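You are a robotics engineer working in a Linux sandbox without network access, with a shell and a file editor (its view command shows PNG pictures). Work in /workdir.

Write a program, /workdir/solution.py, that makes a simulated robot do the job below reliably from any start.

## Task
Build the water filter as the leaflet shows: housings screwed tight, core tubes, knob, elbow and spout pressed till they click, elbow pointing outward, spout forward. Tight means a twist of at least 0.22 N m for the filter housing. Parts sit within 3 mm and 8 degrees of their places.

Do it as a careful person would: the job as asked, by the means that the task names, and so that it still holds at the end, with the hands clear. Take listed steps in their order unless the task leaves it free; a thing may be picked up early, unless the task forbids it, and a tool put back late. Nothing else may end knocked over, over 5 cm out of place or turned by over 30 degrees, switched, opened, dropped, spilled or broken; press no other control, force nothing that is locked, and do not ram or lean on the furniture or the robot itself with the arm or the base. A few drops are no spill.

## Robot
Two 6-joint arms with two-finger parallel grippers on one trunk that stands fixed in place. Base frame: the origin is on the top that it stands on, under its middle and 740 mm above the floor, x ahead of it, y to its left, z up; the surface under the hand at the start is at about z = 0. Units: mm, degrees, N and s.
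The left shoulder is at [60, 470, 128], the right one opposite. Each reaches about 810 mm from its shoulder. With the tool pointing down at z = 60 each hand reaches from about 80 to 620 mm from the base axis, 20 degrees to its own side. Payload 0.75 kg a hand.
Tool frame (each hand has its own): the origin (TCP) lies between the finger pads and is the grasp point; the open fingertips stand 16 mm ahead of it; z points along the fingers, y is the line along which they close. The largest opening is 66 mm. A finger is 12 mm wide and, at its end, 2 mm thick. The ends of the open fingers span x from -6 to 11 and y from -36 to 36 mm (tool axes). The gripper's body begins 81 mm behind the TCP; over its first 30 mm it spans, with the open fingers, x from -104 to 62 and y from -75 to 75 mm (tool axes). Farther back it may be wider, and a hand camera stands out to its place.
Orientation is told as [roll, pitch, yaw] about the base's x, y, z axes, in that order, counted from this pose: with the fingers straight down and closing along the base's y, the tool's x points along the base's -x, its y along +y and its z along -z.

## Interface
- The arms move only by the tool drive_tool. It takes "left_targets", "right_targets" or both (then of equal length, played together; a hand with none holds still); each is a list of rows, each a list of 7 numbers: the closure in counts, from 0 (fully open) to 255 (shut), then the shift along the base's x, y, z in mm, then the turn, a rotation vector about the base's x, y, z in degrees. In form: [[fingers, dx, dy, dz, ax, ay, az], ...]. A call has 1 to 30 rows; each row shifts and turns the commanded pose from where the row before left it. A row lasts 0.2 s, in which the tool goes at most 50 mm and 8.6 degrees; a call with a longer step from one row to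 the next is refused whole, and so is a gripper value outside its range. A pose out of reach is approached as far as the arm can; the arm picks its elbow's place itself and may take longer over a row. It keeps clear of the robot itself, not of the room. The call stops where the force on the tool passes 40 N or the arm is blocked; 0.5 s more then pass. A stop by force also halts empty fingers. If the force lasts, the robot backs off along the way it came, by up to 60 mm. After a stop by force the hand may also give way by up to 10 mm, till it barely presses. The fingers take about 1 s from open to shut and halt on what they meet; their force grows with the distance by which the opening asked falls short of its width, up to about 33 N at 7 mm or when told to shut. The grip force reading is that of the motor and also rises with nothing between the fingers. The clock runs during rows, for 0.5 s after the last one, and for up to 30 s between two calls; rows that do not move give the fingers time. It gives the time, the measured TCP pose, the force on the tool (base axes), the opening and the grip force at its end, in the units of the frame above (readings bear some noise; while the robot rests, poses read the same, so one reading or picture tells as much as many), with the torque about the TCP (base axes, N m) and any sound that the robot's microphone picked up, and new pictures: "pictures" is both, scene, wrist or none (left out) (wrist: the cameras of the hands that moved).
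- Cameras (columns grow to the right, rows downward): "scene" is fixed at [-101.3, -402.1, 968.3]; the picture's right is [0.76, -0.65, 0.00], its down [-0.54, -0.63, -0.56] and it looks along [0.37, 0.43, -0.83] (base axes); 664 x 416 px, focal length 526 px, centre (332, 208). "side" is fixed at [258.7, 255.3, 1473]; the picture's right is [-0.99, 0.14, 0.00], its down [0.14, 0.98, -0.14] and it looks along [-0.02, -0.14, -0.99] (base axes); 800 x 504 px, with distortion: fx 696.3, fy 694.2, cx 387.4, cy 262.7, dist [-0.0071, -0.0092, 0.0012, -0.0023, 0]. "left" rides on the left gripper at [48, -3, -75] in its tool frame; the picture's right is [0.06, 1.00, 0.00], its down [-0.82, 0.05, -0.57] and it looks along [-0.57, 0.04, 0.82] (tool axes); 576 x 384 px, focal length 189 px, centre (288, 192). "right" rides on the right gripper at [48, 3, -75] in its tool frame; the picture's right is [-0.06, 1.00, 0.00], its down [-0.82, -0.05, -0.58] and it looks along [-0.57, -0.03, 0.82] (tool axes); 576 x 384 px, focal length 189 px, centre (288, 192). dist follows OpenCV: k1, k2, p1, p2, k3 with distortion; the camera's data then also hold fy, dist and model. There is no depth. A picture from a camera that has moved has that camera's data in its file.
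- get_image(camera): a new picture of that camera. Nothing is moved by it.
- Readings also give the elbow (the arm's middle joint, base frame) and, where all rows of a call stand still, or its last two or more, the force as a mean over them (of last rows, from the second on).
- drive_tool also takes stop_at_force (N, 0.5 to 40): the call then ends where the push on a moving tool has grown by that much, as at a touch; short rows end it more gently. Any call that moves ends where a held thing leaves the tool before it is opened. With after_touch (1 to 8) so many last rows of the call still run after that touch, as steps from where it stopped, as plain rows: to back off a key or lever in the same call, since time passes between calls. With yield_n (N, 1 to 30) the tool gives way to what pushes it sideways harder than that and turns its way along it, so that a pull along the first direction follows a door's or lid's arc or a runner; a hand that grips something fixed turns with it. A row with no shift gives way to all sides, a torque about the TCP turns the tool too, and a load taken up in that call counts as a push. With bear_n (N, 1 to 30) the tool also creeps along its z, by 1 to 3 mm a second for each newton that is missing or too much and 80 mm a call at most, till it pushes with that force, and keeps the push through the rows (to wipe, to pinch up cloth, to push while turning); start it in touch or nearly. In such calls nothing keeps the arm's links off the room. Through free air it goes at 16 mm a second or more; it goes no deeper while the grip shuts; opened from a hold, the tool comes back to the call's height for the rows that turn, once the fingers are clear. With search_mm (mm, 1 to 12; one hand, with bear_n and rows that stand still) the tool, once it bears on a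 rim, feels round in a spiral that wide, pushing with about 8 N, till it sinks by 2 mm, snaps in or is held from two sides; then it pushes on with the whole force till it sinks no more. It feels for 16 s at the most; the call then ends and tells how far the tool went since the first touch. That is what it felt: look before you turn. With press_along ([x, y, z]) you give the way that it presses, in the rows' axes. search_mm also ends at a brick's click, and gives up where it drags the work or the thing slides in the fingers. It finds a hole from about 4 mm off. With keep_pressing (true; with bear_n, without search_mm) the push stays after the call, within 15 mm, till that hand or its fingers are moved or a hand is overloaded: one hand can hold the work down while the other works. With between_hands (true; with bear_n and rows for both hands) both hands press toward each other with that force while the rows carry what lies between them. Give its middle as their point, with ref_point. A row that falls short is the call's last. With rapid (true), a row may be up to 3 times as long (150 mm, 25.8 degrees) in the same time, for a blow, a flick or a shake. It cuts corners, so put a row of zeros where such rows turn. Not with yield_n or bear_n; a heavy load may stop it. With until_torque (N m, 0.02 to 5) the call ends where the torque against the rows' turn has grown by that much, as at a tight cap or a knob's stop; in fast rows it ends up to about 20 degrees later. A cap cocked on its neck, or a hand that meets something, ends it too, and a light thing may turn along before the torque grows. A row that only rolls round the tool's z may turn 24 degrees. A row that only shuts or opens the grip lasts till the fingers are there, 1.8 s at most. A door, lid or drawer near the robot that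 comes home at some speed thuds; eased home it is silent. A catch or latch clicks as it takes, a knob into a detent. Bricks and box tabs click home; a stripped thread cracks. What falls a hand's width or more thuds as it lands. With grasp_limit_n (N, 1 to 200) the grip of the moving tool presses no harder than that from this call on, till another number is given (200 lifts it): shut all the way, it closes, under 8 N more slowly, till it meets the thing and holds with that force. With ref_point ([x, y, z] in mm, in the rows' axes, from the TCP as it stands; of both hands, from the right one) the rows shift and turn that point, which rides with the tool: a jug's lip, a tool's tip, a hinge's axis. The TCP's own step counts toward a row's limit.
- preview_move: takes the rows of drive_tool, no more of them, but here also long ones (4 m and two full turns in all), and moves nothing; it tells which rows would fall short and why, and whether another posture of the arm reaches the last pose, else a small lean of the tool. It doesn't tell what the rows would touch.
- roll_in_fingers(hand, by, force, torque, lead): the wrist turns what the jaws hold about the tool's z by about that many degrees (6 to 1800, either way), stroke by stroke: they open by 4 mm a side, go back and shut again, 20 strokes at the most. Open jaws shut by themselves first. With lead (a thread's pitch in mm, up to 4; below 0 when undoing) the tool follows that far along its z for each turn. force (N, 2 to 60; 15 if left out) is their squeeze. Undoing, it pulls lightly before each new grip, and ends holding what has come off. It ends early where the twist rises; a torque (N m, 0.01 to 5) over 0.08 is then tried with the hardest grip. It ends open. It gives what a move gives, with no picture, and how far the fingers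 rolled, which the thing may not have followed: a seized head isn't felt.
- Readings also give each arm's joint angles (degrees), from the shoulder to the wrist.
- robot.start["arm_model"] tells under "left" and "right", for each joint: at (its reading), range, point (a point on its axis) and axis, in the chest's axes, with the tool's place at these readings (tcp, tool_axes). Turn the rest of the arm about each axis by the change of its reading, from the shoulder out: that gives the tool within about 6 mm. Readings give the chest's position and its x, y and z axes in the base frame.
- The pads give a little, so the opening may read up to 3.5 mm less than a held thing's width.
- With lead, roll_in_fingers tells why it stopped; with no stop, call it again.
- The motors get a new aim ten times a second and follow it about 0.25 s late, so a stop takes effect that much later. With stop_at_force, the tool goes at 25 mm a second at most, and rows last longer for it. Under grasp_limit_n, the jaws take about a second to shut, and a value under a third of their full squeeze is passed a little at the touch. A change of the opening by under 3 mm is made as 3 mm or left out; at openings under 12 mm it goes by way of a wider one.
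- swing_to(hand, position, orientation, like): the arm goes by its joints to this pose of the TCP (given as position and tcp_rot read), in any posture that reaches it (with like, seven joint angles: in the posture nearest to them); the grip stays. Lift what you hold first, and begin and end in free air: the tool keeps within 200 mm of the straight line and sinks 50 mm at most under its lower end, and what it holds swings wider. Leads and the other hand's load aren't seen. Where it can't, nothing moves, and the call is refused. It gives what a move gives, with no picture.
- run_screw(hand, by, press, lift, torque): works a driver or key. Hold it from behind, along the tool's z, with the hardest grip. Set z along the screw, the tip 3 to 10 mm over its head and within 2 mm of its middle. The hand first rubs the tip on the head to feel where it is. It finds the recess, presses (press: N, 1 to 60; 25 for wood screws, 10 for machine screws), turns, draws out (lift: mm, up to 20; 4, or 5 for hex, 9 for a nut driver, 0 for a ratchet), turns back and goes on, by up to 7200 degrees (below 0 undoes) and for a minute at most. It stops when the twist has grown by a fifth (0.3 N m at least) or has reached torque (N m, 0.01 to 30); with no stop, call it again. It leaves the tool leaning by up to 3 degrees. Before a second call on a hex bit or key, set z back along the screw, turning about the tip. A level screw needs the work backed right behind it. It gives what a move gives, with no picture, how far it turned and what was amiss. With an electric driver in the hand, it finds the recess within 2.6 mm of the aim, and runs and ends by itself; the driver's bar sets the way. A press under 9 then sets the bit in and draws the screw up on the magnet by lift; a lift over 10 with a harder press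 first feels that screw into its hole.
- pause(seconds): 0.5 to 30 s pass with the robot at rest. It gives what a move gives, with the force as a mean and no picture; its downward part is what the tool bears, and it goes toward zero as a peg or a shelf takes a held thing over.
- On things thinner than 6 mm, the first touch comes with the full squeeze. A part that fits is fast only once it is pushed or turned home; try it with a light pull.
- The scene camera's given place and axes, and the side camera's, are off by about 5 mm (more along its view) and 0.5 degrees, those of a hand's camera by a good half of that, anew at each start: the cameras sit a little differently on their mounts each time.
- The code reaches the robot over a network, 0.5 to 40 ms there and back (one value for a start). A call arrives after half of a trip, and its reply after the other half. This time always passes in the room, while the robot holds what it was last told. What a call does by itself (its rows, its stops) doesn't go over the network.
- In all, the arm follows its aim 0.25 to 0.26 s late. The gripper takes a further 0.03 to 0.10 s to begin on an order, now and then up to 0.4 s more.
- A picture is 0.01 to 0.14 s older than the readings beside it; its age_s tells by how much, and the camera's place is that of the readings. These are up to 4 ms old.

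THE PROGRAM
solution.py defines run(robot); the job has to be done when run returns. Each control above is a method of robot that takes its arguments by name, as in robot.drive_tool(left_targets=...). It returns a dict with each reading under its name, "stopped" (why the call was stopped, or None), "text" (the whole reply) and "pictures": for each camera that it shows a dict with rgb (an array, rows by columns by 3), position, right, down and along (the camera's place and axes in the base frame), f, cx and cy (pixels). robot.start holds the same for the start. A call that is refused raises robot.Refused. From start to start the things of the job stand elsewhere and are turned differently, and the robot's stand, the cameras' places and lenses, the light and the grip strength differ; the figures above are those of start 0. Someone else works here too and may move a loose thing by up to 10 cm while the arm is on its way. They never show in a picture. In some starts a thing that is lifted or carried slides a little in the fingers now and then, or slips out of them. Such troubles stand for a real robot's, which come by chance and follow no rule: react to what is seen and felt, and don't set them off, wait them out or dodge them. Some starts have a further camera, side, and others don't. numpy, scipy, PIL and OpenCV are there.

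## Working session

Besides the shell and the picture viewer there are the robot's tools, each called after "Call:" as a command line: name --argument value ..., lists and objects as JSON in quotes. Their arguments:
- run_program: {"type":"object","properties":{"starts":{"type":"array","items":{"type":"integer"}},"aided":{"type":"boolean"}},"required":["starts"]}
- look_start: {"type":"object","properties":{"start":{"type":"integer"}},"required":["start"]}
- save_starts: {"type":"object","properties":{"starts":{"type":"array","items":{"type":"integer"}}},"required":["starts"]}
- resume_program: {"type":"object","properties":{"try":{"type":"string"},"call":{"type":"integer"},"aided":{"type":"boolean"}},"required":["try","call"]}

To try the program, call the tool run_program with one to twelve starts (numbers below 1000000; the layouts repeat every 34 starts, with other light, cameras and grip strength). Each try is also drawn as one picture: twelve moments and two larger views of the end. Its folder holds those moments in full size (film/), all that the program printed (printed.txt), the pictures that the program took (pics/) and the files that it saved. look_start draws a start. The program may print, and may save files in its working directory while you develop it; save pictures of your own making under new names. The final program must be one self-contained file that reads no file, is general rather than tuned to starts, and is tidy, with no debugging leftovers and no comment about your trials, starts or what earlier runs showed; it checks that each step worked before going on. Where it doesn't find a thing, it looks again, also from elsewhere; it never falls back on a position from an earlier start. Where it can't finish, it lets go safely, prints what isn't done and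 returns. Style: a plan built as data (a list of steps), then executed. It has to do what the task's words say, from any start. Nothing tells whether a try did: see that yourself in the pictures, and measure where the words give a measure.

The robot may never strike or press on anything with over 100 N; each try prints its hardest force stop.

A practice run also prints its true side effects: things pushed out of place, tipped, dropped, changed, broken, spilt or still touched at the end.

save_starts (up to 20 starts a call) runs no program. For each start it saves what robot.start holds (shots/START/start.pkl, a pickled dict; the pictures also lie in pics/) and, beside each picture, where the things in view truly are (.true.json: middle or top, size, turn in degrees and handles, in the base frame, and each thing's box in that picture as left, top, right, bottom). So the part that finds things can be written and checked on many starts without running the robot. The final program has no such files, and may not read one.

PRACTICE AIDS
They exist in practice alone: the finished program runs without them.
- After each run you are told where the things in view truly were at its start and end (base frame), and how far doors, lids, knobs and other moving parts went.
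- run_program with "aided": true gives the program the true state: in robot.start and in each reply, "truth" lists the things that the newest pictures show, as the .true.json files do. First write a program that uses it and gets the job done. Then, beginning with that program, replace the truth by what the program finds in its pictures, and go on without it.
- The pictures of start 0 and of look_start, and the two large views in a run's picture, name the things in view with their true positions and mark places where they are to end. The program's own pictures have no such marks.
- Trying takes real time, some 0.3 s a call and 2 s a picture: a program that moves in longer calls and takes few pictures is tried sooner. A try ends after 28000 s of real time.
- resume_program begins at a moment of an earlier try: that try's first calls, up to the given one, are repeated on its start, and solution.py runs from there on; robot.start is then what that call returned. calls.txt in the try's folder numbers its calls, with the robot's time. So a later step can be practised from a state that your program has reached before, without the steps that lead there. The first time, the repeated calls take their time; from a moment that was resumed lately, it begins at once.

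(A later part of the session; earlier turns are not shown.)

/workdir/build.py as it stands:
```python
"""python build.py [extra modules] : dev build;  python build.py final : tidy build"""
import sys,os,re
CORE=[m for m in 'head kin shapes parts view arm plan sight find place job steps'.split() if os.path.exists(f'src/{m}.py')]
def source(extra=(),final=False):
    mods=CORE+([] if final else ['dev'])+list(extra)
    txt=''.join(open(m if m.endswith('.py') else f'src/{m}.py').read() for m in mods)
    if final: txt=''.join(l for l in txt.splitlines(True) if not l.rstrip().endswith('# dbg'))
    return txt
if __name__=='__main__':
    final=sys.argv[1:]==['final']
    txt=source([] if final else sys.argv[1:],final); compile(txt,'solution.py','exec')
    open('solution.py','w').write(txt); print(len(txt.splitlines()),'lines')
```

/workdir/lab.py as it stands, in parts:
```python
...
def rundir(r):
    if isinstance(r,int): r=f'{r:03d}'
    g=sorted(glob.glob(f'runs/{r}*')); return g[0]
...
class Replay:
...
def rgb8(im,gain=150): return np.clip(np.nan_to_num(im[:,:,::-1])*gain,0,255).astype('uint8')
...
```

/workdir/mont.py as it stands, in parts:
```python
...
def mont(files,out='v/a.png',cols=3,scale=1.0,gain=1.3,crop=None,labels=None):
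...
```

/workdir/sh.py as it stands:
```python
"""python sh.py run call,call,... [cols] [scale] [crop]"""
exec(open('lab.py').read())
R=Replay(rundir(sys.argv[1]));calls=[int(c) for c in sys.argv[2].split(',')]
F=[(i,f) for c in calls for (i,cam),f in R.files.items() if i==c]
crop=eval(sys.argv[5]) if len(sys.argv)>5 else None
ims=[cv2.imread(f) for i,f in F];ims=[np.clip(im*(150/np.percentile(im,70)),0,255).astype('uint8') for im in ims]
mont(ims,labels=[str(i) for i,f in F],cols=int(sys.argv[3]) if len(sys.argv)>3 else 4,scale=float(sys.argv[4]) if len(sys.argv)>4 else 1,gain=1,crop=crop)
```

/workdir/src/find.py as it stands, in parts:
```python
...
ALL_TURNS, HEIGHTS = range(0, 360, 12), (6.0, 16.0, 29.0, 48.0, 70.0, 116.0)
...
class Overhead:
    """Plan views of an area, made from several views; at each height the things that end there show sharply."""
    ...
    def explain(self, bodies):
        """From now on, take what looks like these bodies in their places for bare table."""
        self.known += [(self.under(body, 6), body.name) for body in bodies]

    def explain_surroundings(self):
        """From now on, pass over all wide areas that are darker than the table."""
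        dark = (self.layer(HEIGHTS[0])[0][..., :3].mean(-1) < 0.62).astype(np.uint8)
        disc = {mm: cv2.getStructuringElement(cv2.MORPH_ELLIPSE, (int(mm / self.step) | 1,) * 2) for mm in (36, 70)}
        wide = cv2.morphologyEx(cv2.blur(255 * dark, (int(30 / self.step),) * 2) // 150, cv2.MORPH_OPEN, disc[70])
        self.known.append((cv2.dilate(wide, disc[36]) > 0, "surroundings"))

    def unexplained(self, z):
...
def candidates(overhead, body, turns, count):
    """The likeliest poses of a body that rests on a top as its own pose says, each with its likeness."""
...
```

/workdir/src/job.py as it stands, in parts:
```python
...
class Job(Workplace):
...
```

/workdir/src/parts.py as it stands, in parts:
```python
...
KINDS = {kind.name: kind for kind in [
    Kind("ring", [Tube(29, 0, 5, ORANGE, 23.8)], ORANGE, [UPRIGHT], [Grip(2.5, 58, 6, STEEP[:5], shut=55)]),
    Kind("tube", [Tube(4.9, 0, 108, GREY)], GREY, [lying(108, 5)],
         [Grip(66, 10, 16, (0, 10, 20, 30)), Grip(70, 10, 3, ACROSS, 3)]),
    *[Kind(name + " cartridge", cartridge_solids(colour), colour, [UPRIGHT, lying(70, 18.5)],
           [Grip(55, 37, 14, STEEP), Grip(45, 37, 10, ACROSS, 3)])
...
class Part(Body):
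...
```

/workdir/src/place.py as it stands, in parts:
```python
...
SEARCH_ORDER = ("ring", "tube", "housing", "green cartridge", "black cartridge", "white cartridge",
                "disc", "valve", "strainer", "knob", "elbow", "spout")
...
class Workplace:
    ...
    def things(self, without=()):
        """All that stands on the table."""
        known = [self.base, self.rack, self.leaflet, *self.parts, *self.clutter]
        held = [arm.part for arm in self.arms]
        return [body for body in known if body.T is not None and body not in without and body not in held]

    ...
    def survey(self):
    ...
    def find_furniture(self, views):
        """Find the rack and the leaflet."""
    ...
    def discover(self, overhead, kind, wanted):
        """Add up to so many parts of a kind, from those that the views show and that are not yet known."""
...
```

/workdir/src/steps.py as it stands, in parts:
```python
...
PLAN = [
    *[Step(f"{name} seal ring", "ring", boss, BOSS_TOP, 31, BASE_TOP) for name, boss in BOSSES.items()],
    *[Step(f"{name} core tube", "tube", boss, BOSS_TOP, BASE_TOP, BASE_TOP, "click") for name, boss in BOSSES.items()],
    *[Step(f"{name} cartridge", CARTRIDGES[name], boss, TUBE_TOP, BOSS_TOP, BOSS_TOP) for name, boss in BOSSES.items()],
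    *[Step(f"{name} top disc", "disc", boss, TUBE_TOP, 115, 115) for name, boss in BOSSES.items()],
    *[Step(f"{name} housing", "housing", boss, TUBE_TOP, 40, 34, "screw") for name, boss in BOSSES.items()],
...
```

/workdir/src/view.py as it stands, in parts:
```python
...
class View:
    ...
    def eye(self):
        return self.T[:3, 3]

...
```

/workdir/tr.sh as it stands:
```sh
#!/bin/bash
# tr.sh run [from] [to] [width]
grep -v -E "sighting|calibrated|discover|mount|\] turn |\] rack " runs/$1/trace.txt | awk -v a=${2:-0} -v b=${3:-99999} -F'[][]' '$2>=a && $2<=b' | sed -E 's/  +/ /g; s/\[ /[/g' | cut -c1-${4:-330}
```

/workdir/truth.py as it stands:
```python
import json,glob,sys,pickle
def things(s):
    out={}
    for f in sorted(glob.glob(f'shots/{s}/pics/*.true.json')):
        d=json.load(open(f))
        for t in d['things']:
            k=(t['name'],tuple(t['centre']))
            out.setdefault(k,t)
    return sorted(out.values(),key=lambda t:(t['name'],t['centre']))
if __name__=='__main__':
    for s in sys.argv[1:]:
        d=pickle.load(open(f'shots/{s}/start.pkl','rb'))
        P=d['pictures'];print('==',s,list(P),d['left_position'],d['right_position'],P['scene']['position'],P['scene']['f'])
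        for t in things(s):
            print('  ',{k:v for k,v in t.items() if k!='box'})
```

```bash
cd /workdir; for r in 012_start18 012_start6 012_start2 012_start9; do echo == $r; ./tr.sh $r 29 9999 250 | grep -E "rolled [0-9]|TOLD fingers|TOLD stopped|\] housing|screw with" | sed -E "s/\{'stopped.*'t'/t/" | cut -c1-230; done
```

```text
== 012_start18
[140] screw with left 0.01
[141] housing 0.51 [-0.59 1.46 39.91 0.94 0.46 0.02]
[143] TOLD fingers rolled: 173.0 strokes: 5 stopped: the arm has no room for the strokes
[143] rolled 180 [0.51 -1.69 -12.87 -0.09 -3.15 176.55] 55.40 the arm has no room for the strokes t: 384.9, 'fingers rolled': 173.0, 'strokes': 5} [-0.17, -0.14, 0.1]
[144] housing 0.38 [-1.03 -0.91 39.77 -0.88 1.26 0.01]
[145] TOLD fingers rolled: 40.0 strokes: 3 stopped: the arm has no room for the strokes
[145] rolled 360 [0.05 -1.13 -16.91 0.03 -4.77 176. ] 55.60 the arm has no room for the strokes t: 436.9, 'fingers rolled': 40.0, 'strokes': 3} [-0.11, 0.54, 0.08]
[146] housing 0.38 [-1.19 -0.41 40.02 -0.57 1.48 -0.04]
[147] TOLD stopped: the force on the tool changed by as much as was asked; the commanded pose is now the measured one fingers rolled: 1.0 strokes: 1
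[147] rolled 360 [0.27 -2.61 18.7 1.44 -6.84 176.02] 65.80 the force on the tool changed by as much as was asked; the commanded pose is now the measured one {'stopped': 'the force on the tool changed by as much as was asked; the c
[148] housing 0.38 [-1.08 -1.18 39.15 -0.82 0.8 -0.08]
[149] TOLD stopped: the force on the tool changed by as much as was asked; the commanded pose is now the measured one fingers rolled: 13.0 strokes: 1
[149] rolled 720 [0.97 -3.45 61.12 1.22 -7.07 176.24] 66.00 the force on the tool changed by as much as was asked; the commanded pose is now the measured one {'stopped': 'the force on the tool changed by as much as was asked; the 
[150] housing 0.57 [-0.89 1.83 35.84 2.09 -0.27 -0.26]
== 012_start6
[152] screw with right 0.00
[153] housing 0.59 [0.06 0.48 39.49 0.11 -0.21 -0.01]
[157] TOLD fingers rolled: 153.0 strokes: 5 stopped: the arm has no room for the strokes
[157] rolled 180 [-0.54 0.17 -16.67 -1.38 0.21 -170.93] 54.70 the arm has no room for the strokes t: 451.1, 'fingers rolled': 153.0, 'strokes': 5} [0.06, -0.39, 0.03]
[158] housing 0.32 [0.21 0.92 31.12 1.27 -0.28 -0.03]
[159] TOLD fingers rolled: 10.0 strokes: 3 stopped: the arm has no room for the strokes
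[159] rolled 360 [-0.41 0.63 -26.34 -2.88 -0.99 -171.44] 55.50 the arm has no room for the strokes t: 501.4, 'fingers rolled': 10.0, 'strokes': 3} [0.12, -0.07, 0.07]
[160] housing 0.30 [1.25 1.08 37.89 0.45 -0.3 0.01]
[161] TOLD fingers rolled: 3.0 strokes: 3 stopped: the arm has no room for the strokes
[161] rolled 360 [-0.4 1.07 -31.53 -4.19 -2.69 -171.51] 55.70 the arm has no room for the strokes t: 552.6, 'fingers rolled': 3.0, 'strokes': 3} [0.32, 0.0, 0.03]
[162] housing 0.29 [-0.62 -0.55 35.16 0.26 0.41 -0. ]
[163] TOLD stopped: the force on the tool changed by as much as was asked; the commanded pose is now the measured one fingers rolled: 0.0 strokes: 0
[163] rolled 720 [1.63 3.26 4.71 -4.88 -3.05 -140.48] 65.60 the force on the tool changed by as much as was asked; the commanded pose is now the measured one {'stopped': 'the force on the tool changed by as much as was asked; the 
[164] housing 0.46 [0.17 -3.41 39.34 -1.76 0.24 0.02]
== 012_start2
[57] screw with left 0.01
[58] housing 0.64 [3.01 1.67 39.35 0.75 -1.42 0.12]
[61] TOLD fingers rolled: 173.0 strokes: 5 stopped: the arm has no room for the strokes
[61] rolled 180 [-0.49 0.32 -7.13 1.51 0.7 -168.99] 55.40 the arm has no room for the strokes t: 223.1, 'fingers rolled': 173.0, 'strokes': 5} [-0.41, 0.0, 0.06]
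[62] housing 0.44 [0.74 0.75 40.16 0.12 0.05 0.03]
[63] TOLD stopped: the force on the tool changed by as much as was asked; the commanded pose is now the measured one fingers rolled: 0.0 strokes: 0
[63] rolled 360 [-2.6 0.38 31.09 0.94 2.63 -169.14] 66.00 the force on the tool changed by as much as was asked; the commanded pose is now the measured one {'stopped': 'the force on the tool changed by as much as was asked; the co
[64] housing 0.60 [-2.39 -2.44 38.7 -1.09 1.13 -0.21]
[65] TOLD fingers rolled: 0.0 strokes: 0 stopped: the jaws are shut, and hold nothing
[65] rolled 360 [-3.61 -0.51 31.18 0.7 2.47 -169.33] 0.00 the jaws are shut, and hold nothing t: 249.8, 'fingers rolled': 0.0, 'strokes': 0} [0.3, 0.1, 0.04]
[66] housing 0.49 [0.29 0.46 38.54 0.2 -0.13 -0. ]
[67] TOLD fingers rolled: 0.0 strokes: 0 stopped: the jaws are shut, and hold nothing
[67] rolled 720 [-3.51 -0.61 31.19 0.78 2.34 -169.34] 0.00 the jaws are shut, and hold nothing t: 252.0, 'fingers rolled': 0.0, 'strokes': 0} [0.29, 0.12, -0.02]
[68] housing 0.55 [-2.44 -2.3 38.87 -1.16 1.23 0.06]
== 012_start9
[55] screw with left 0.01
[56] housing 0.63 [3.03 1.72 39.21 0.92 -1.4 -0.06]
[58] TOLD fingers rolled: 143.0 strokes: 5 stopped: the arm has no room for the strokes
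[58] rolled 180 [0.37 -1.45 -12.66 0.02 2.54 -168.21] 54.80 the arm has no room for the strokes t: 214.9, 'fingers rolled': 143.0, 'strokes': 5} [-0.51, 0.04, 0.02]
[59] housing 0.42 [0.49 -1.24 39.56 -0.81 0.46 0.07]
[60] TOLD stopped: the force on the tool changed by as much as was asked; the commanded pose is now the measured one fingers rolled: 2.0 strokes: 2
[60] rolled 360 [0.54 -2.35 20.7 2.02 6. -120.64] 65.90 the force on the tool changed by as much as was asked; the commanded pose is now the measured one {'stopped': 'the force on the tool changed by as much as was asked; the comm
[61] housing 0.54 [-0.67 -3.15 38.73 -1.53 0.27 -0.26]
[62] TOLD fingers rolled: 0.0 strokes: 0 stopped: the jaws are shut, and hold nothing
[62] rolled 360 [-5.02 -11.53 24.61 0.8 4.23 -121.75] 19.70 the jaws are shut, and hold nothing t: 268.8, 'fingers rolled': 0.0, 'strokes': 0} [-0.28, -0.27, 0.03]
[63] housing 0.57 [-1.03 -3.08 38.78 -1.19 0.23 0.04]
[64] TOLD fingers rolled: 0.0 strokes: 0 stopped: the jaws are shut, and hold nothing
[64] rolled 720 [1.4 -5.26 24.26 1.77 5. -120.94] 0.00 the jaws are shut, and hold nothing t: 270.9, 'fingers rolled': 0.0, 'strokes': 0} [0.01, 0.1, 0.05]
[65] housing 0.50 [-0.37 1.89 37.85 1.06 -0.05 -0.07]
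```

```bash
cd /workdir; python sh.py 012_start0 35,36,41,44,48,49,53,56,60,61,66,69 4 0.72
```

```text
(no output)
```

View /workdir/v/a.png

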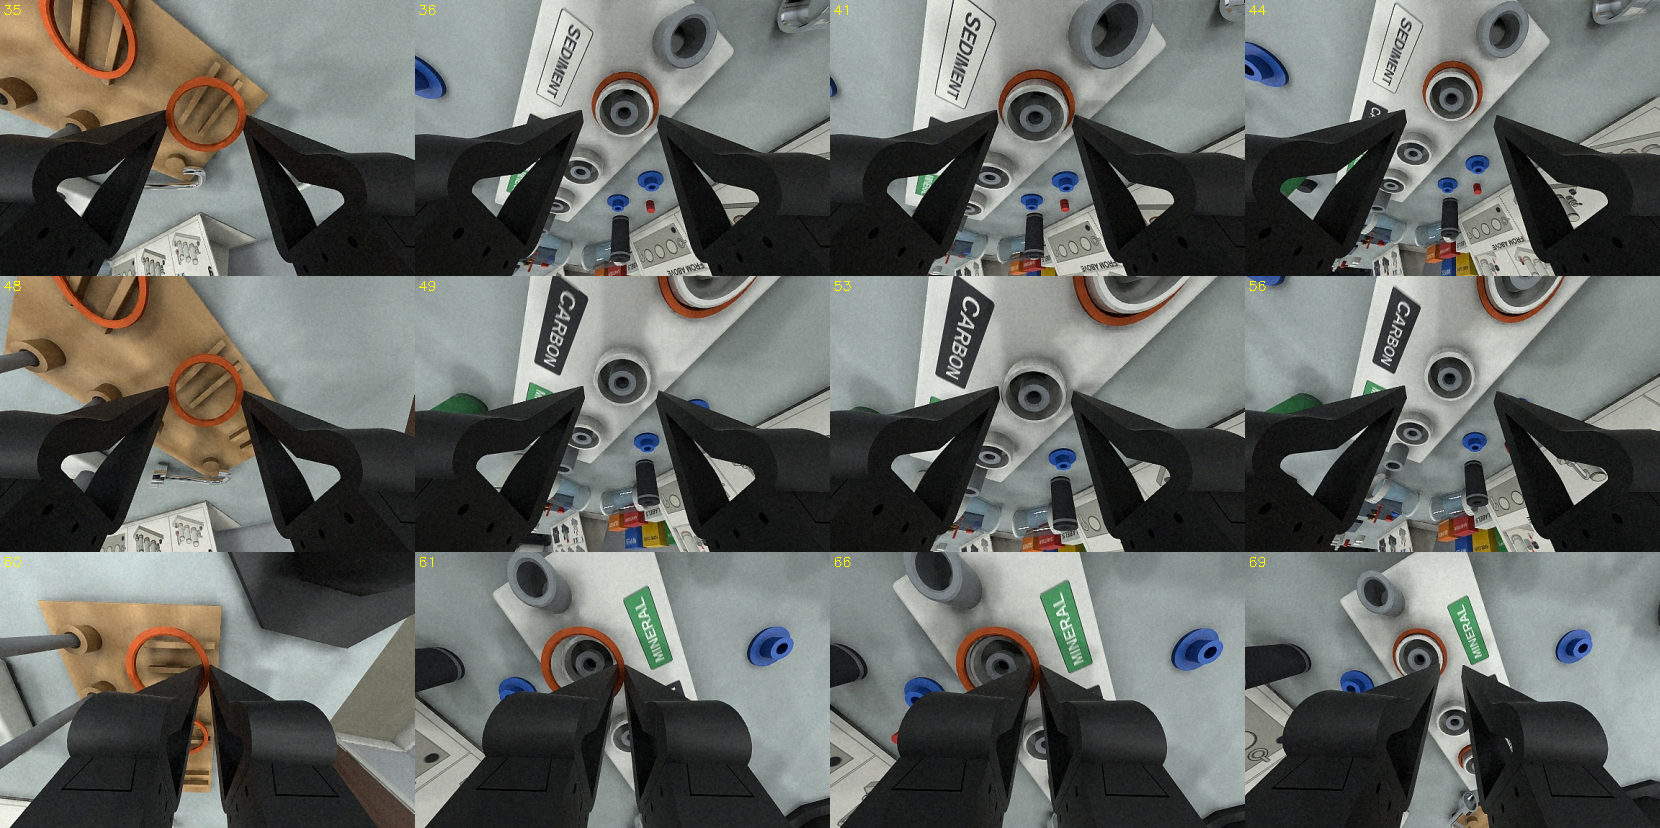

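```bash
cd /workdir; ./tr.sh 012_start6 66 92 230; echo; ./tr.sh 012_start10 29 200 230 | grep -v settle
```

```text
[66] confirm tube 0.58 [-0.97 0.61 -0.05 0.01 0. 0.01]
[67] confirm tube 0.69 [0.47 0.45 -0.9 -0.08 -0.07 -0.08]
[67] settle 0 [1.17 0.28 1.32 -0.14 -0.25 -0.66]
[68] settle 1 [0.51 -0.37 0.87 -0.37 -0.06 -0.16]
[69] gripped 8.60 27.70 [-0.38 -0.5 0.29 -0.37 0.08 0.13]
[70] held tube 8.60 42 66 [0.95 -0.46 -0.3 0.76 2.7 -0.01]
[71] held tube 8.60 33 51 [-1.6 0.41 -0.25 -0.75 -3.12 0.01]
[71] base 620 814 [-0.59 0.75 -1.08 -0.19 -0.15 0.05]
[72] settle 0 [0.36 0.55 -2.33 0.02 -0.04 0.36]
[73] settle 1 [-1.09 -0.44 0.54 -0.49 0.03 0.07]
[74] settle 2 [-0.66 -0.3 -0.99 -0.38 -0.16 -0.02]
[75] TOLD the left tool went since the first touch: [-0.3, -4.1, -25.1] heard: snap stopped in row 3 (left hand): it sank and bears again, or is held from two sides; the commanded pose is now the measured one
[75] searched [0.1 -9.84 17.62 -4.75 0.42 0.6 ] [-0.7, 3.2, -0.3] 7.40 stopped in row 3 (left hand): it sank and bears again, or is held from two sides; the commanded pose is now the measured one
[76] rest [0.1 -9.84 17.62 -4.75 0.42 0.6 ] [-0.2, 3.4, -0.8]
[76] held tube 8.60 14 31 [-0.1 0.02 -0.18 -0.4 1.1 -0. ]
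[78] base 597 696 [-0.58 -0.5 -0.1 0.12 -0.08 -0.15]
[78] placed sediment core tube 0.41 [0.04 -0.21 20.15 1.26 -0.03 0.01]
[78] aim-lag [0.27 -5.82 17.56 -1.14 -15.98 -0.66]
[79] choose carbon core tube left 0.00 0 3 [270.16 242.07 10.27] None
[80] confirm tube 0.46 [-1.31 1.28 -0.07 0. 0. -0. ]
[81] confirm tube 0.73 [0.37 0.48 -0.69 -0.02 -0.14 0.03]
[81] settle 0 [1.9 -0.13 -1.03 -0.14 -0.42 -0.35]
[82] settle 1 [0.1 -1.23 -0.36 -0.29 -0.02 0.33]
[83] gripped 8.60 28.00 [-0.2 -1.16 -0.04 -0.35 0.06 0.33]
[84] held tube 8.60 41 61 [0.74 -0.14 0.32 0.7 1.74 -0. ]
[85] held tube 8.60 48 63 [-0.18 0.13 0.06 -0.37 -0.6 0. ]
[85] base 563 684 [0.52 0.91 -0.4 0.67 -0.14 0.18]
[86] settle 0 [-0. -2.77 0.9 -0.44 -0.36 -0.07]
[87] settle 1 [0.02 -0.95 2.03 -0.16 -0.26 0.01]
[88] settle 2 [-0.65 0.76 -1.72 0.23 -0.13 0.03]
[89] TOLD the left tool went since the first touch: [3.3, -3.8, -7.2]
[89] searched [5.35 -10.37 37.11 -4.23 -0.69 -0.29] [-6.7, 6.4, 14.0] 17.90 None
[90] rest [5.45 -10.46 37.11 -4.22 -0.69 -0.19] [-5.7, 6.4, 13.3]
[90] held tube 8.80 41 61 [-0.13 0.45 -0.35 0.98 3.18 -0.02]
[92] base 540 655 [0.32 -0.48 0.07 0.53 -0.19 -0.09]
[92] placed carbon core tube 0.12 [0.05 -0.06 37.34 0.05 0.36 0.01]
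[92] aim-lag [-0.76 -2.46 -3.74 -0.57 1.46 -0.22]

[29] confirm housing 0.44 [22. 6.23 0.48 -0.09 0.17 2.94]
[30] TOLD stopped in row 8 (right hand): the force on the tool passed its limit at 54 N (the readings are from after the stop); the commanded pose is now the measured one
[30] FAIL stopped in row 8 (right hand): the force on the tool passed its limit at 54 N (the readings are from after the stop); the commanded pose is now the measured one
[30] choose inlet strainer left 1.62 0 22 [448.04 234.3 0.1 ] None
[32] confirm strainer 0.74 [-0.11 1.11 -0.01 -0.01 -0.07 0. ]
[33] confirm strainer 0.69 [0.24 0.02 -0.33 -0.02 -0.03 -0. ]
[36] gripped 14.20 30.00 [0.23 -0.56 0.16 0.14 -0.05 0.05]
[37] held strainer 14.20 27 29 [0.23 0.13 0.31 -0.02 -5.76 -0. ]
[38] held strainer 14.20 27 28 [0.53 -0.06 -0.72 -0.03 1.65 -0. ]
[38] base 131 203 [-1. 0.52 -1.65 0.6 -0.54 -0.24]
[42] TOLD the left tool went since the first touch: [-2.2, 5.3, -9.2] stopped in row 3 (left hand): it sank and bears again, or is held from two sides; the commanded pose is now the measured one
[42] searched [0.37 -0.35 48.91 -2.13 -1.14 0.44] [3.5, -2.4, 3.0] 11.80 stopped in row 3 (left hand): it sank and bears again, or is held from two sides; the commanded pose is now the measured one
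[43] rest [0.37 -0.35 49.01 -2.13 -1.14 0.44] [2.4, -1.4, 2.2]
[43] held strainer 14.20 13 13 [-0.58 -0.1 -0.29 -0. -1.2 0. ]
[45] base 198 255 [0.32 0.5 -1.28 0.88 -0.52 0.06]
[45] placed inlet strainer 0.04 [0.68 0.72 50.05 -0.14 0.1 0.01]
[45] aim-lag [0.19 -2.02 3.08 -0.13 -5.06 0.09]
[46] choose check valve left 1.62 0 21 [496.1 235.26 -0.02] None
[47] confirm valve 0.67 [-2.45 0.77 -0.08 -0.03 -0.04 -0. ]
[48] confirm valve 0.82 [-0.02 -0.4 -0.59 -0.06 -0.09 -0. ]
[52] gripped 14.20 30.00 [-0.7 -0.02 -0.96 0.2 0.04 0.03]
[53] held valve 14.20 23 30 [-0.06 0.09 0.39 -0.06 -2.24 -0. ]
[54] held valve 14.20 18 29 [0.05 0.1 0.03 -0.03 -0.21 -0. ]
[54] base 303 380 [1.27 -0.75 1.09 0.35 0.31 0.31]
[57] TOLD the left tool went since the first touch: [0.8, -1.1, 0.0] stopped in row 3 (left hand): the force on the tool passed its limit at 40 N (the readings are from after the stop); the commanded pose is now the measured one
[57] searched [1.46 -2.52 47.09 -1.15 -0.48 -0.6 ] [8.9, -22.3, 7.6] 12.10 stopped in row 3 (left hand): the force on the tool passed its limit at 40 N (the readings are from after the stop); the commanded pose is now the measured
[58] rest [1.48 -2.56 47.06 -1.24 -0.53 -0.59] [8.1, -22.2, 7.5]
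[58] held valve 14.20 16 16 [-0.22 -0.13 0.32 -0.01 2.06 -0. ]
[60] base 321 350 [0.1 -0.24 0.37 0.09 0.09 -0.04]
[60] placed check valve 0.03 [-0.52 -0.43 45.91 0.05 -0.06 0. ]
[60] aim-lag [0.01 -1.4 6.46 -0.16 -5.62 0.47]
[61] choose knob right 4.06 -40 3 [162.5 -300.44 -0.79] None
[63] confirm knob 0.79 [-0.76 -1.08 0.05 -0. 0.01 0. ]
[64] confirm knob 0.62 [-0.44 0.04 0.29 -0.02 0.01 0. ]
[66] gripped 25.00 30.30 [-0.95 -0.21 0.06 0.07 0.15 -0.54]
[67] held knob 25.00 43 52 [-0.62 -0.27 1.79 -0.08 -2.21 -0.03]
[69] held knob 25.00 42 52 [-0.47 0.01 0.71 0.06 0.95 0.03]
[69] base 198 268 [-2.48 -0.66 -1.4 0.25 0.43 0.07]
[74] TOLD the right tool went since the first touch: [1.3, 7.5, -12.4] stopped in row 3 (right hand): it sank and bears again, or is held from two sides; the commanded pose is now the measured one
[74] searched [3.79 9.76 24.03 2.87 -0.17 0.43] [-1.5, -9.1, -0.4] 9.10 stopped in row 3 (right hand): it sank and bears again, or is held from two sides; the commanded pose is now the measured one
[75] rest [3.73 9.77 24.12 2.9 -0.1 0.5 ] [-1.3, -6.6, -0.7]
[75] held knob 24.20 11 31 [-1.97 -0.03 -0.11 0. -0.31 0. ]
[77] base 108 111 [-0.15 0.32 -0.47 -0.02 0.49 -0.02]
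[77] placed knob 0.66 [-2.3 1.67 35.46 -0.69 -2.29 -0. ]
[77] aim-lag [0.05 -1.86 5.95 -2.2 -8.13 2.28]
[78] choose elbow left 0.26 0 21 [376.48 223.61 0.95] None
[81] confirm elbow 0.77 [-0.23 0.22 0.24 -0.1 -0.12 0.06]
[82] confirm elbow 0.72 [-0.15 -0.13 -0.02 -0.16 -0.14 -0.69]
[84] gripped 33.60 29.90 [-1.29 -0.22 -1.32 -0.31 0.17 -0.02]
[85] held elbow 33.60 115 176 [0.17 -0.05 -0.77 -0.16 -0.74 -0.26]
[86] held elbow 33.60 72 174 [0.05 0.03 -0.17 -0.07 -0.38 -0.35]
[86] base 218 303 [0.39 -0.49 0.01 -0.11 0.08 -0.57]
[91] TOLD the left tool went since the first touch: [-1.9, 0.5, -13.6] heard: snap stopped in row 3 (left hand): it sank and bears again, or is held from two sides; the commanded pose is now the measured one
[91] searched [-0.91 -0.8 45.39 -1.95 0.26 -0.08] [5.1, -3.1, 4.8] 6.80 stopped in row 3 (left hand): it sank and bears again, or is held from two sides; the commanded pose is now the measured one
[92] rest [-0.9 -0.8 45.39 -1.94 0.26 0.02] [4.9, -2.6, 5.1]
[92] held elbow 33.10 76 166 [0.68 -0.39 0.52 -0.16 -3.64 6.42]
[94] base 212 278 [0.67 0.88 -0.61 0.2 -0.04 0.31]
[94] placed elbow 0.58 [2.16 -1.81 52.27 -1.73 -2.58 -2.37]
[94] aim-lag [0.25 -1.05 2.7 -0.96 -3.72 0.61]
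[95] choose spout left 0.36 -10 0 [470.16 346.86 6.59] None
[96] confirm spout 0.71 [-0.25 2.72 -0.05 0.17 -0.05 7.44]
[97] confirm spout 0.80 [-0.13 0.15 0.55 -0.14 -0.06 -0.58]
[99] gripped 8.60 29.90 [0.04 -0.71 -0.79 -0.07 0.06 -0.07]
[100] held spout 8.60 89 113 [0.67 0.46 -0.83 -0.42 -0.92 0.36]
[102] held spout 8.60 89 93 [0.31 -0.43 -0.78 0.4 0.28 0.13]
[102] base 525 628 [2.06 -1.01 0.61 -0.47 -0.35 0.11]
[105] TOLD the left tool went since the first touch: [2.9, -1.0, -5.2] stopped in row 3 (left hand): it sank and bears again, or is held from two sides; the commanded pose is now the measured one
[105] searched [5.59 -5. 52.34 -2.52 -1.31 0.33] [2.1, -7.9, 4.4] 5.20 stopped in row 3 (left hand): it sank and bears again, or is held from two sides; the commanded pose is now the measured one
[106] rest [5.69 -4.9 52.34 -2.52 -1.31 0.33] [2.2, -8.5, 4.5]
[106] held spout 8.90 85 119 [0.13 0.3 -1.54 0.91 -2.98 1.36]
[108] FAIL out of reach
```

```bash
cd /workdir; grep -E "choose|discover" runs/012_start10/trace.txt | head -14 | cut -c1-200; ./tr.sh 012_start2 118 200 200 | grep -v settle; ./tr.sh 012_start9 112 200 200 | grep -v settle; grep -E "discover (elbow|spout)" runs/012_start[29]/trace.txt | cut -c1-200;  python - <<'E'
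exec(open('lab.py').read())
ims=[];lab=[]
for r,calls in (('012_start10',(29,)),('012_start2',(120,121,125,128,131,132,133,136,137,138,141,143)),('012_start9',(113,114,115)),('012_start18',(51,65)),('012_start6',(40,)),('012_start0',(86,))):
    R=Replay(rundir(r))
    for (i,c),f in R.files.items():
        if i in calls: im=cv2.imread(f);ims.append(np.clip(im*(150/np.percentile(im,70)),0,255).astype('uint8'));lab.append(r[4:]+' '+str(i))
mont(ims,labels=lab,cols=4,scale=.72,gain=1)
E
```

```text
[28] discover ring [(0.6, 457, 434, 19), (0.56, 268, 433, 19), (0.5, 362, 433, 20)] [0.56 0.5  0.6 ]
[28] discover tube [(0.64, 252, 344, 63), (0.53, 307, 346, 63), (0.49, 363, 345, 63)] [0.64 0.53 0.49]
[28] discover housing [(0.6, 475, -160, 28), (0.55, 360, -228, 28), (0.54, 109, -180, 29)] [0.54 0.6  0.55 0.11 0.11 0.28 0.18 0.17 0.05 0.09 0.05 0.21]
[28] discover green cartridge [(0.65, 454, 84, 36)] [0.65 0.25 0.05 0.11 0.12 0.06 0.12 0.09]
[28] discover black cartridge [(0.62, 409, 156, 36)] [0.62 0.28 0.05 0.13 0.19 0.23 0.34 0.04]
[28] discover white cartridge [(0.69, 319, -125, 34)] [0.69]
[28] discover disc [(0.9, 375, -7, 7), (0.76, 468, -31, 7), (0.73, 499, 526, 7)] [0.9  0.73 0.76]
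[28] discover valve [(0.53, 496, 235, 9)] [0.53 0.   0.26 0.2  0.46 0.   0.2  0.06]
[28] discover strainer [(0.62, 448, 234, 9)] [0.62 0.16 0.06 0.   0.47 0.06 0.15 0.08]
[28] discover knob [(0.64, 162, -300, 7)] [0.64 0.22 0.05 0.21]
[28] discover elbow [(0.71, 382, 223, 16)] [0.71]
[28] discover spout [(0.53, 485, 344, 95), (0.5, 486, 348, 97), (0.49, 484, 338, 98), (0.46, 467, 328, 97), (0.45, 462, 329, 96), (0.44, 474, 329, 97), (0.44, 480, 333, 98), (0.42, 484, 354, 97), (0.4
[28] choose sediment housing right 6.28 -30 12 [ 162.96 -151.74   28.79] [150. -90.]
[30] choose inlet strainer left 1.62 0 22 [448.04 234.3    0.1 ] None
[118] base 290 361 [-0.5 0.13 0.3 -0.04 0.51 -0.06]
[118] placed knob 0.69 [1.01 0.95 28.41 0.11 0.08 0.07]
[118] aim-lag [0.1 -1.2 3.64 -0.77 -7.59 0.82]
[119] FAIL no way to bring the elbow to its place
[119] choose spout left 10.85 60 18 [181.18 178.86 18.67] [450. -30.]
[120] confirm spout 0.75 [0.32 0.79 0.47 -0.05 -0.02 -1.15]
[121] confirm spout 0.00 [0. -1.33 0. 0. 0. 0. ]
[122] gripped 8.80 27.20 [4.73 0.33 0.72 -0. -0.97 -0.06]
[123] held spout 8.80 100 196 [2.04 -0.53 0.34 0.03 -1.2 0.02]
[125] held spout 8.80 92 155 [-1.85 0.44 -2.34 -0.01 3.85 0.47]
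[126] stood [-0.37 -0.86 1.74 -0.09 -0. 0.05]
[129] confirm spout 0.39 [4.84 -9.08 0.35 -0.01 -0.14 -5.24]
[129] choose spout right 1.07 -20 13 [449.63 -30.86 0. ] None
[131] confirm spout 0.47 [-8.58 12.06 -0.04 0.04 -0.03 4.36]
[132] confirm spout 0.36 [-2.07 0.27 0.19 0.01 0.05 -2.48]
[134] gripped 0.00 20.10 [-0.02 0.88 1.06 0.4 -0.21 0.33]
[135] held spout 0.00 34 129 [1.18 -1.07 -0.06 -0.63 -2.46 1.6 ]
[137] held spout 0.00 31 133 [-0.28 -0.52 -0.12 -0.44 -0.9 0.52]
[137] base 422 444 [0.36 -0.16 -0.39 -0.17 -0.01 0.12]
[140] TOLD the right tool went since the first touch: [3.3, -0.1, -3.6]
[140] searched [1.93 0.59 -14.72 0.82 0.89 0.9 ] [6.9, 10.5, 13.7] 24.50 None
[141] rest [1.93 0.59 -14.72 0.82 0.89 0.9 ] [7.8, 10.0, 12.8]
[141] held spout 0.00 7 124 [-1.02 0.16 0.03 0.12 0.76 -0.57]
[143] base 239 428 [-0.46 -2.08 -1.22 -0.55 -0.68 -0.28]
[143] placed spout 0.12 [-2.79 -0.87 -14.92 0.25 -0.03 5.09]
[143] aim-lag [0.64 -2.91 -1.33 0.28 0.83 0.62]
[112] base 124 151 [-0.04 0.41 0.37 0.29 0.53 -0.13]
[112] placed knob 0.77 [-0.82 0.86 29.43 0.67 0.52 -0.04]
[112] aim-lag [0.36 -3.65 8.07 -5.83 -7.15 7.87]
[113] FAIL no way to bring the elbow to its place
[113] choose spout left 12.26 -60 6 [570.73 448.19 21.26] [150. 225.]
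[116] confirm spout 0.00 [4. 1.33 0. 0. 0. 0. ]
[116] FAIL the spout is not where it was
runs/012_start2/trace.txt:[28] discover elbow [] [0.19 0.   0.11 0.17]
runs/012_start2/trace.txt:[28] discover spout [(0.55, 170, 267, 7), (0.49, 207, 265, 8)] [0.17 0.14 0.17 0.17 0.11 0.09 0.1  0.17 0.1  0.19 0.21 0.11 0.09 0.06 0.07 0.09 0.17 0.18 0.55 0.17 0.   0.31 
runs/012_start9/trace.txt:[28] discover elbow [] [0.   0.14 0.21 0.28]
runs/012_start9/trace.txt:[28] discover spout [(0.53, 497, 399, 9)] [0.17 0.18 0.19 0.18 0.19 0.22 0.13 0.13 0.18 0.13 0.13 0.12 0.11 0.13 0.13 0.11 0.13 0.12 0.53 0.27 0.21 0.34 0.3  0.38 0.11 0.17 0
```

View /workdir/v/a.png

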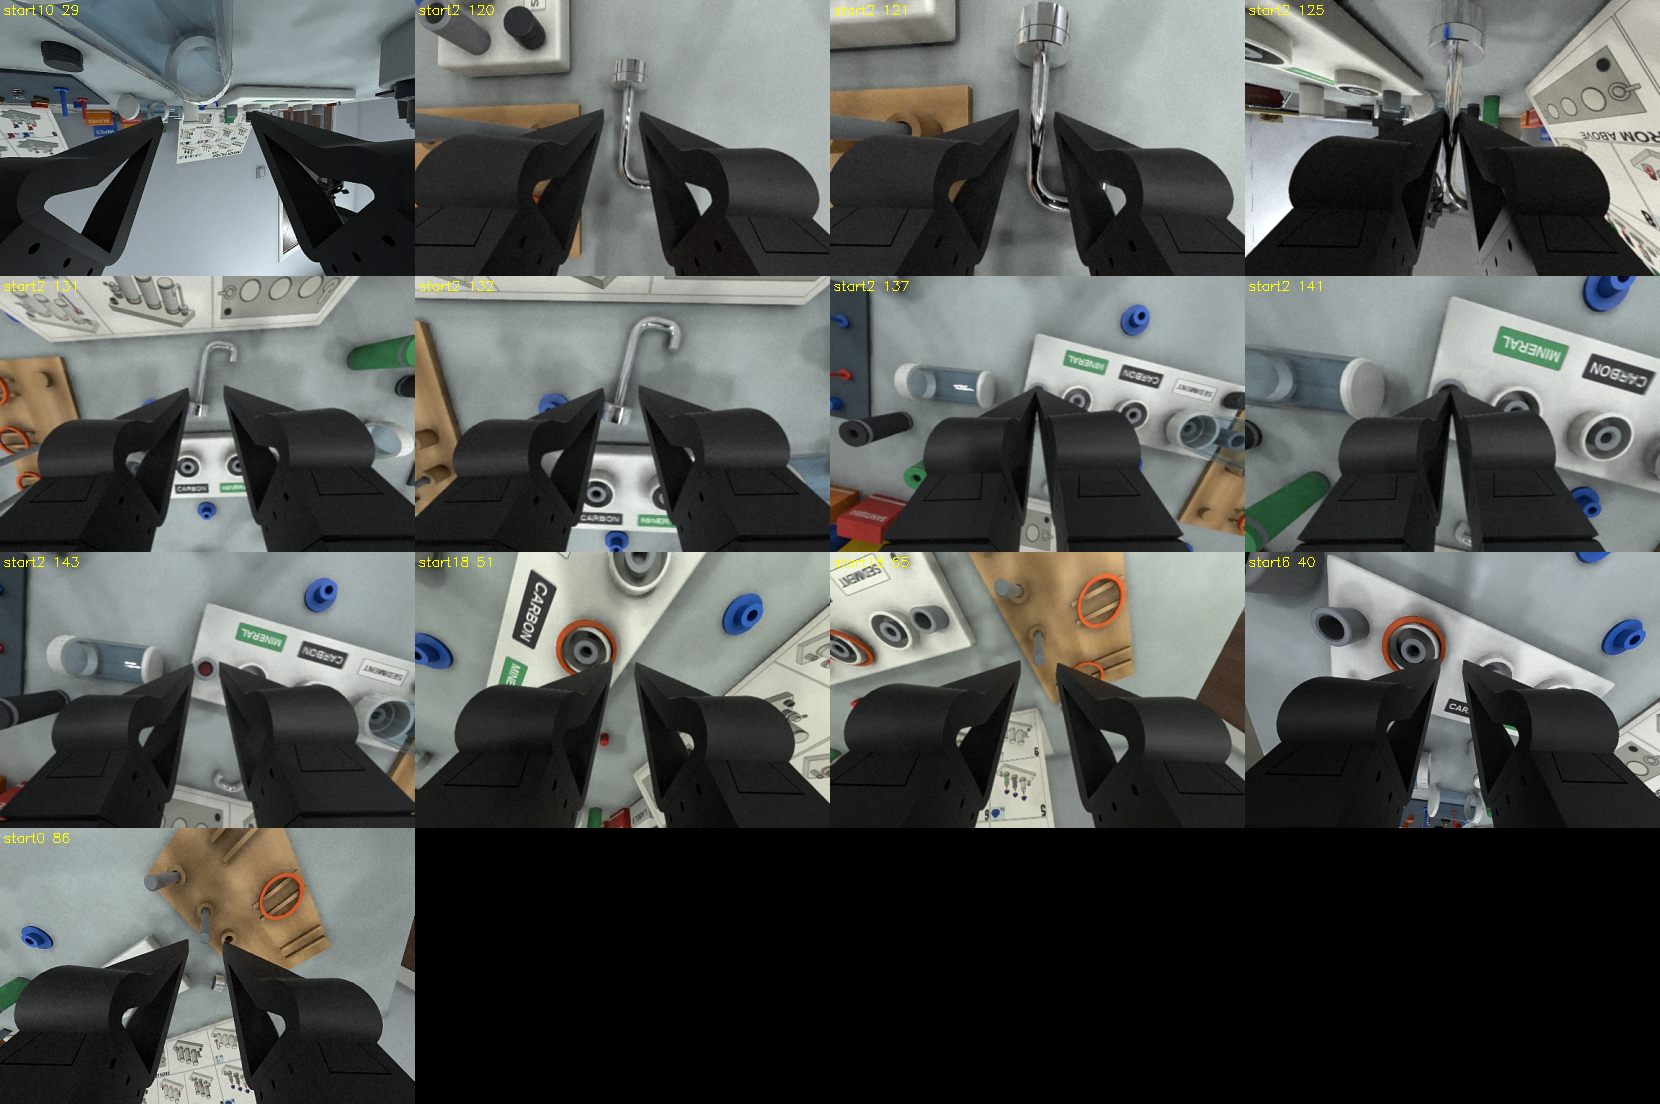

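```bash
cd /workdir; cat >> lab.py <<'E'
def surveyed(run):
    f=f'v/sv_{run}.pkl'
    j=Job(Replay(rundir(run)));V=j.survey()
    return j,V
SURV={0:'010_start0',6:'010_start6',10:'010_start10',13:'010_start13',18:'010_start18',23:'010_start23',27:'010_start27',30:'010_start30',2:'012_start2',9:'012_start9'}
E
cat > t10.py <<'E'
exec(open('lab.py').read())
ims=[]
for s in (2,9,13,30):
    j,V=surveyed(SURV[s]);j.find_furniture(V);o=Overhead(V);o.explain(j.things()+j.fixtures);o.explain_surroundings()
    for name in SEARCH_ORDER[:-2]: j.discover(o,KINDS[name],[st.kind for st in PLAN].count(name))
    im=rgb8(o.unexplained(16.0)[...,:3],140).copy()
    C=candidates(o,Part(KINDS['elbow'],np.eye(4)),ALL_TURNS,6);print(s,[(round(float(a),2),*T[:2,3].round().tolist()) for a,T in C])
    im=cv2.resize(im,None,fx=1.7,fy=1.7)
    for k,(a,T) in enumerate(C): cv2.putText(im,str(k),(int((T[1,3]+470)/2.5*1.7)+10,int((T[0,3]+30)/2.5*1.7)),0,.5,(0,0,255),1)
    ims.append(im)
mont(ims,labels=list('2 9 13 30'.split()),cols=2,scale=1,gain=1)
E
python t10.py
```

```text
2 [(0.63, 665.0, -285.0), (0.52, 715.0, 242.0), (0.5, 178.0, 625.0), (0.49, 662.0, -270.0), (0.46, 660.0, -252.0), (0.46, 315.0, 460.0)]
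9 [(0.58, 682.0, 170.0), (0.54, -30.0, -378.0), (0.53, 175.0, 630.0), (0.51, 25.0, 280.0), (0.51, 5.0, 588.0), (0.5, 685.0, 225.0)]
13 [(0.62, 175.0, 615.0), (0.55, 290.0, 620.0), (0.53, 652.0, -275.0), (0.51, 650.0, -260.0), (0.5, 685.0, 658.0), (0.47, 170.0, 538.0)]
30 [(0.69, 660.0, -290.0), (0.65, 172.0, 625.0), (0.56, 660.0, -270.0), (0.53, 715.0, 235.0), (0.46, 428.0, 275.0), (0.43, 718.0, -115.0)]
```

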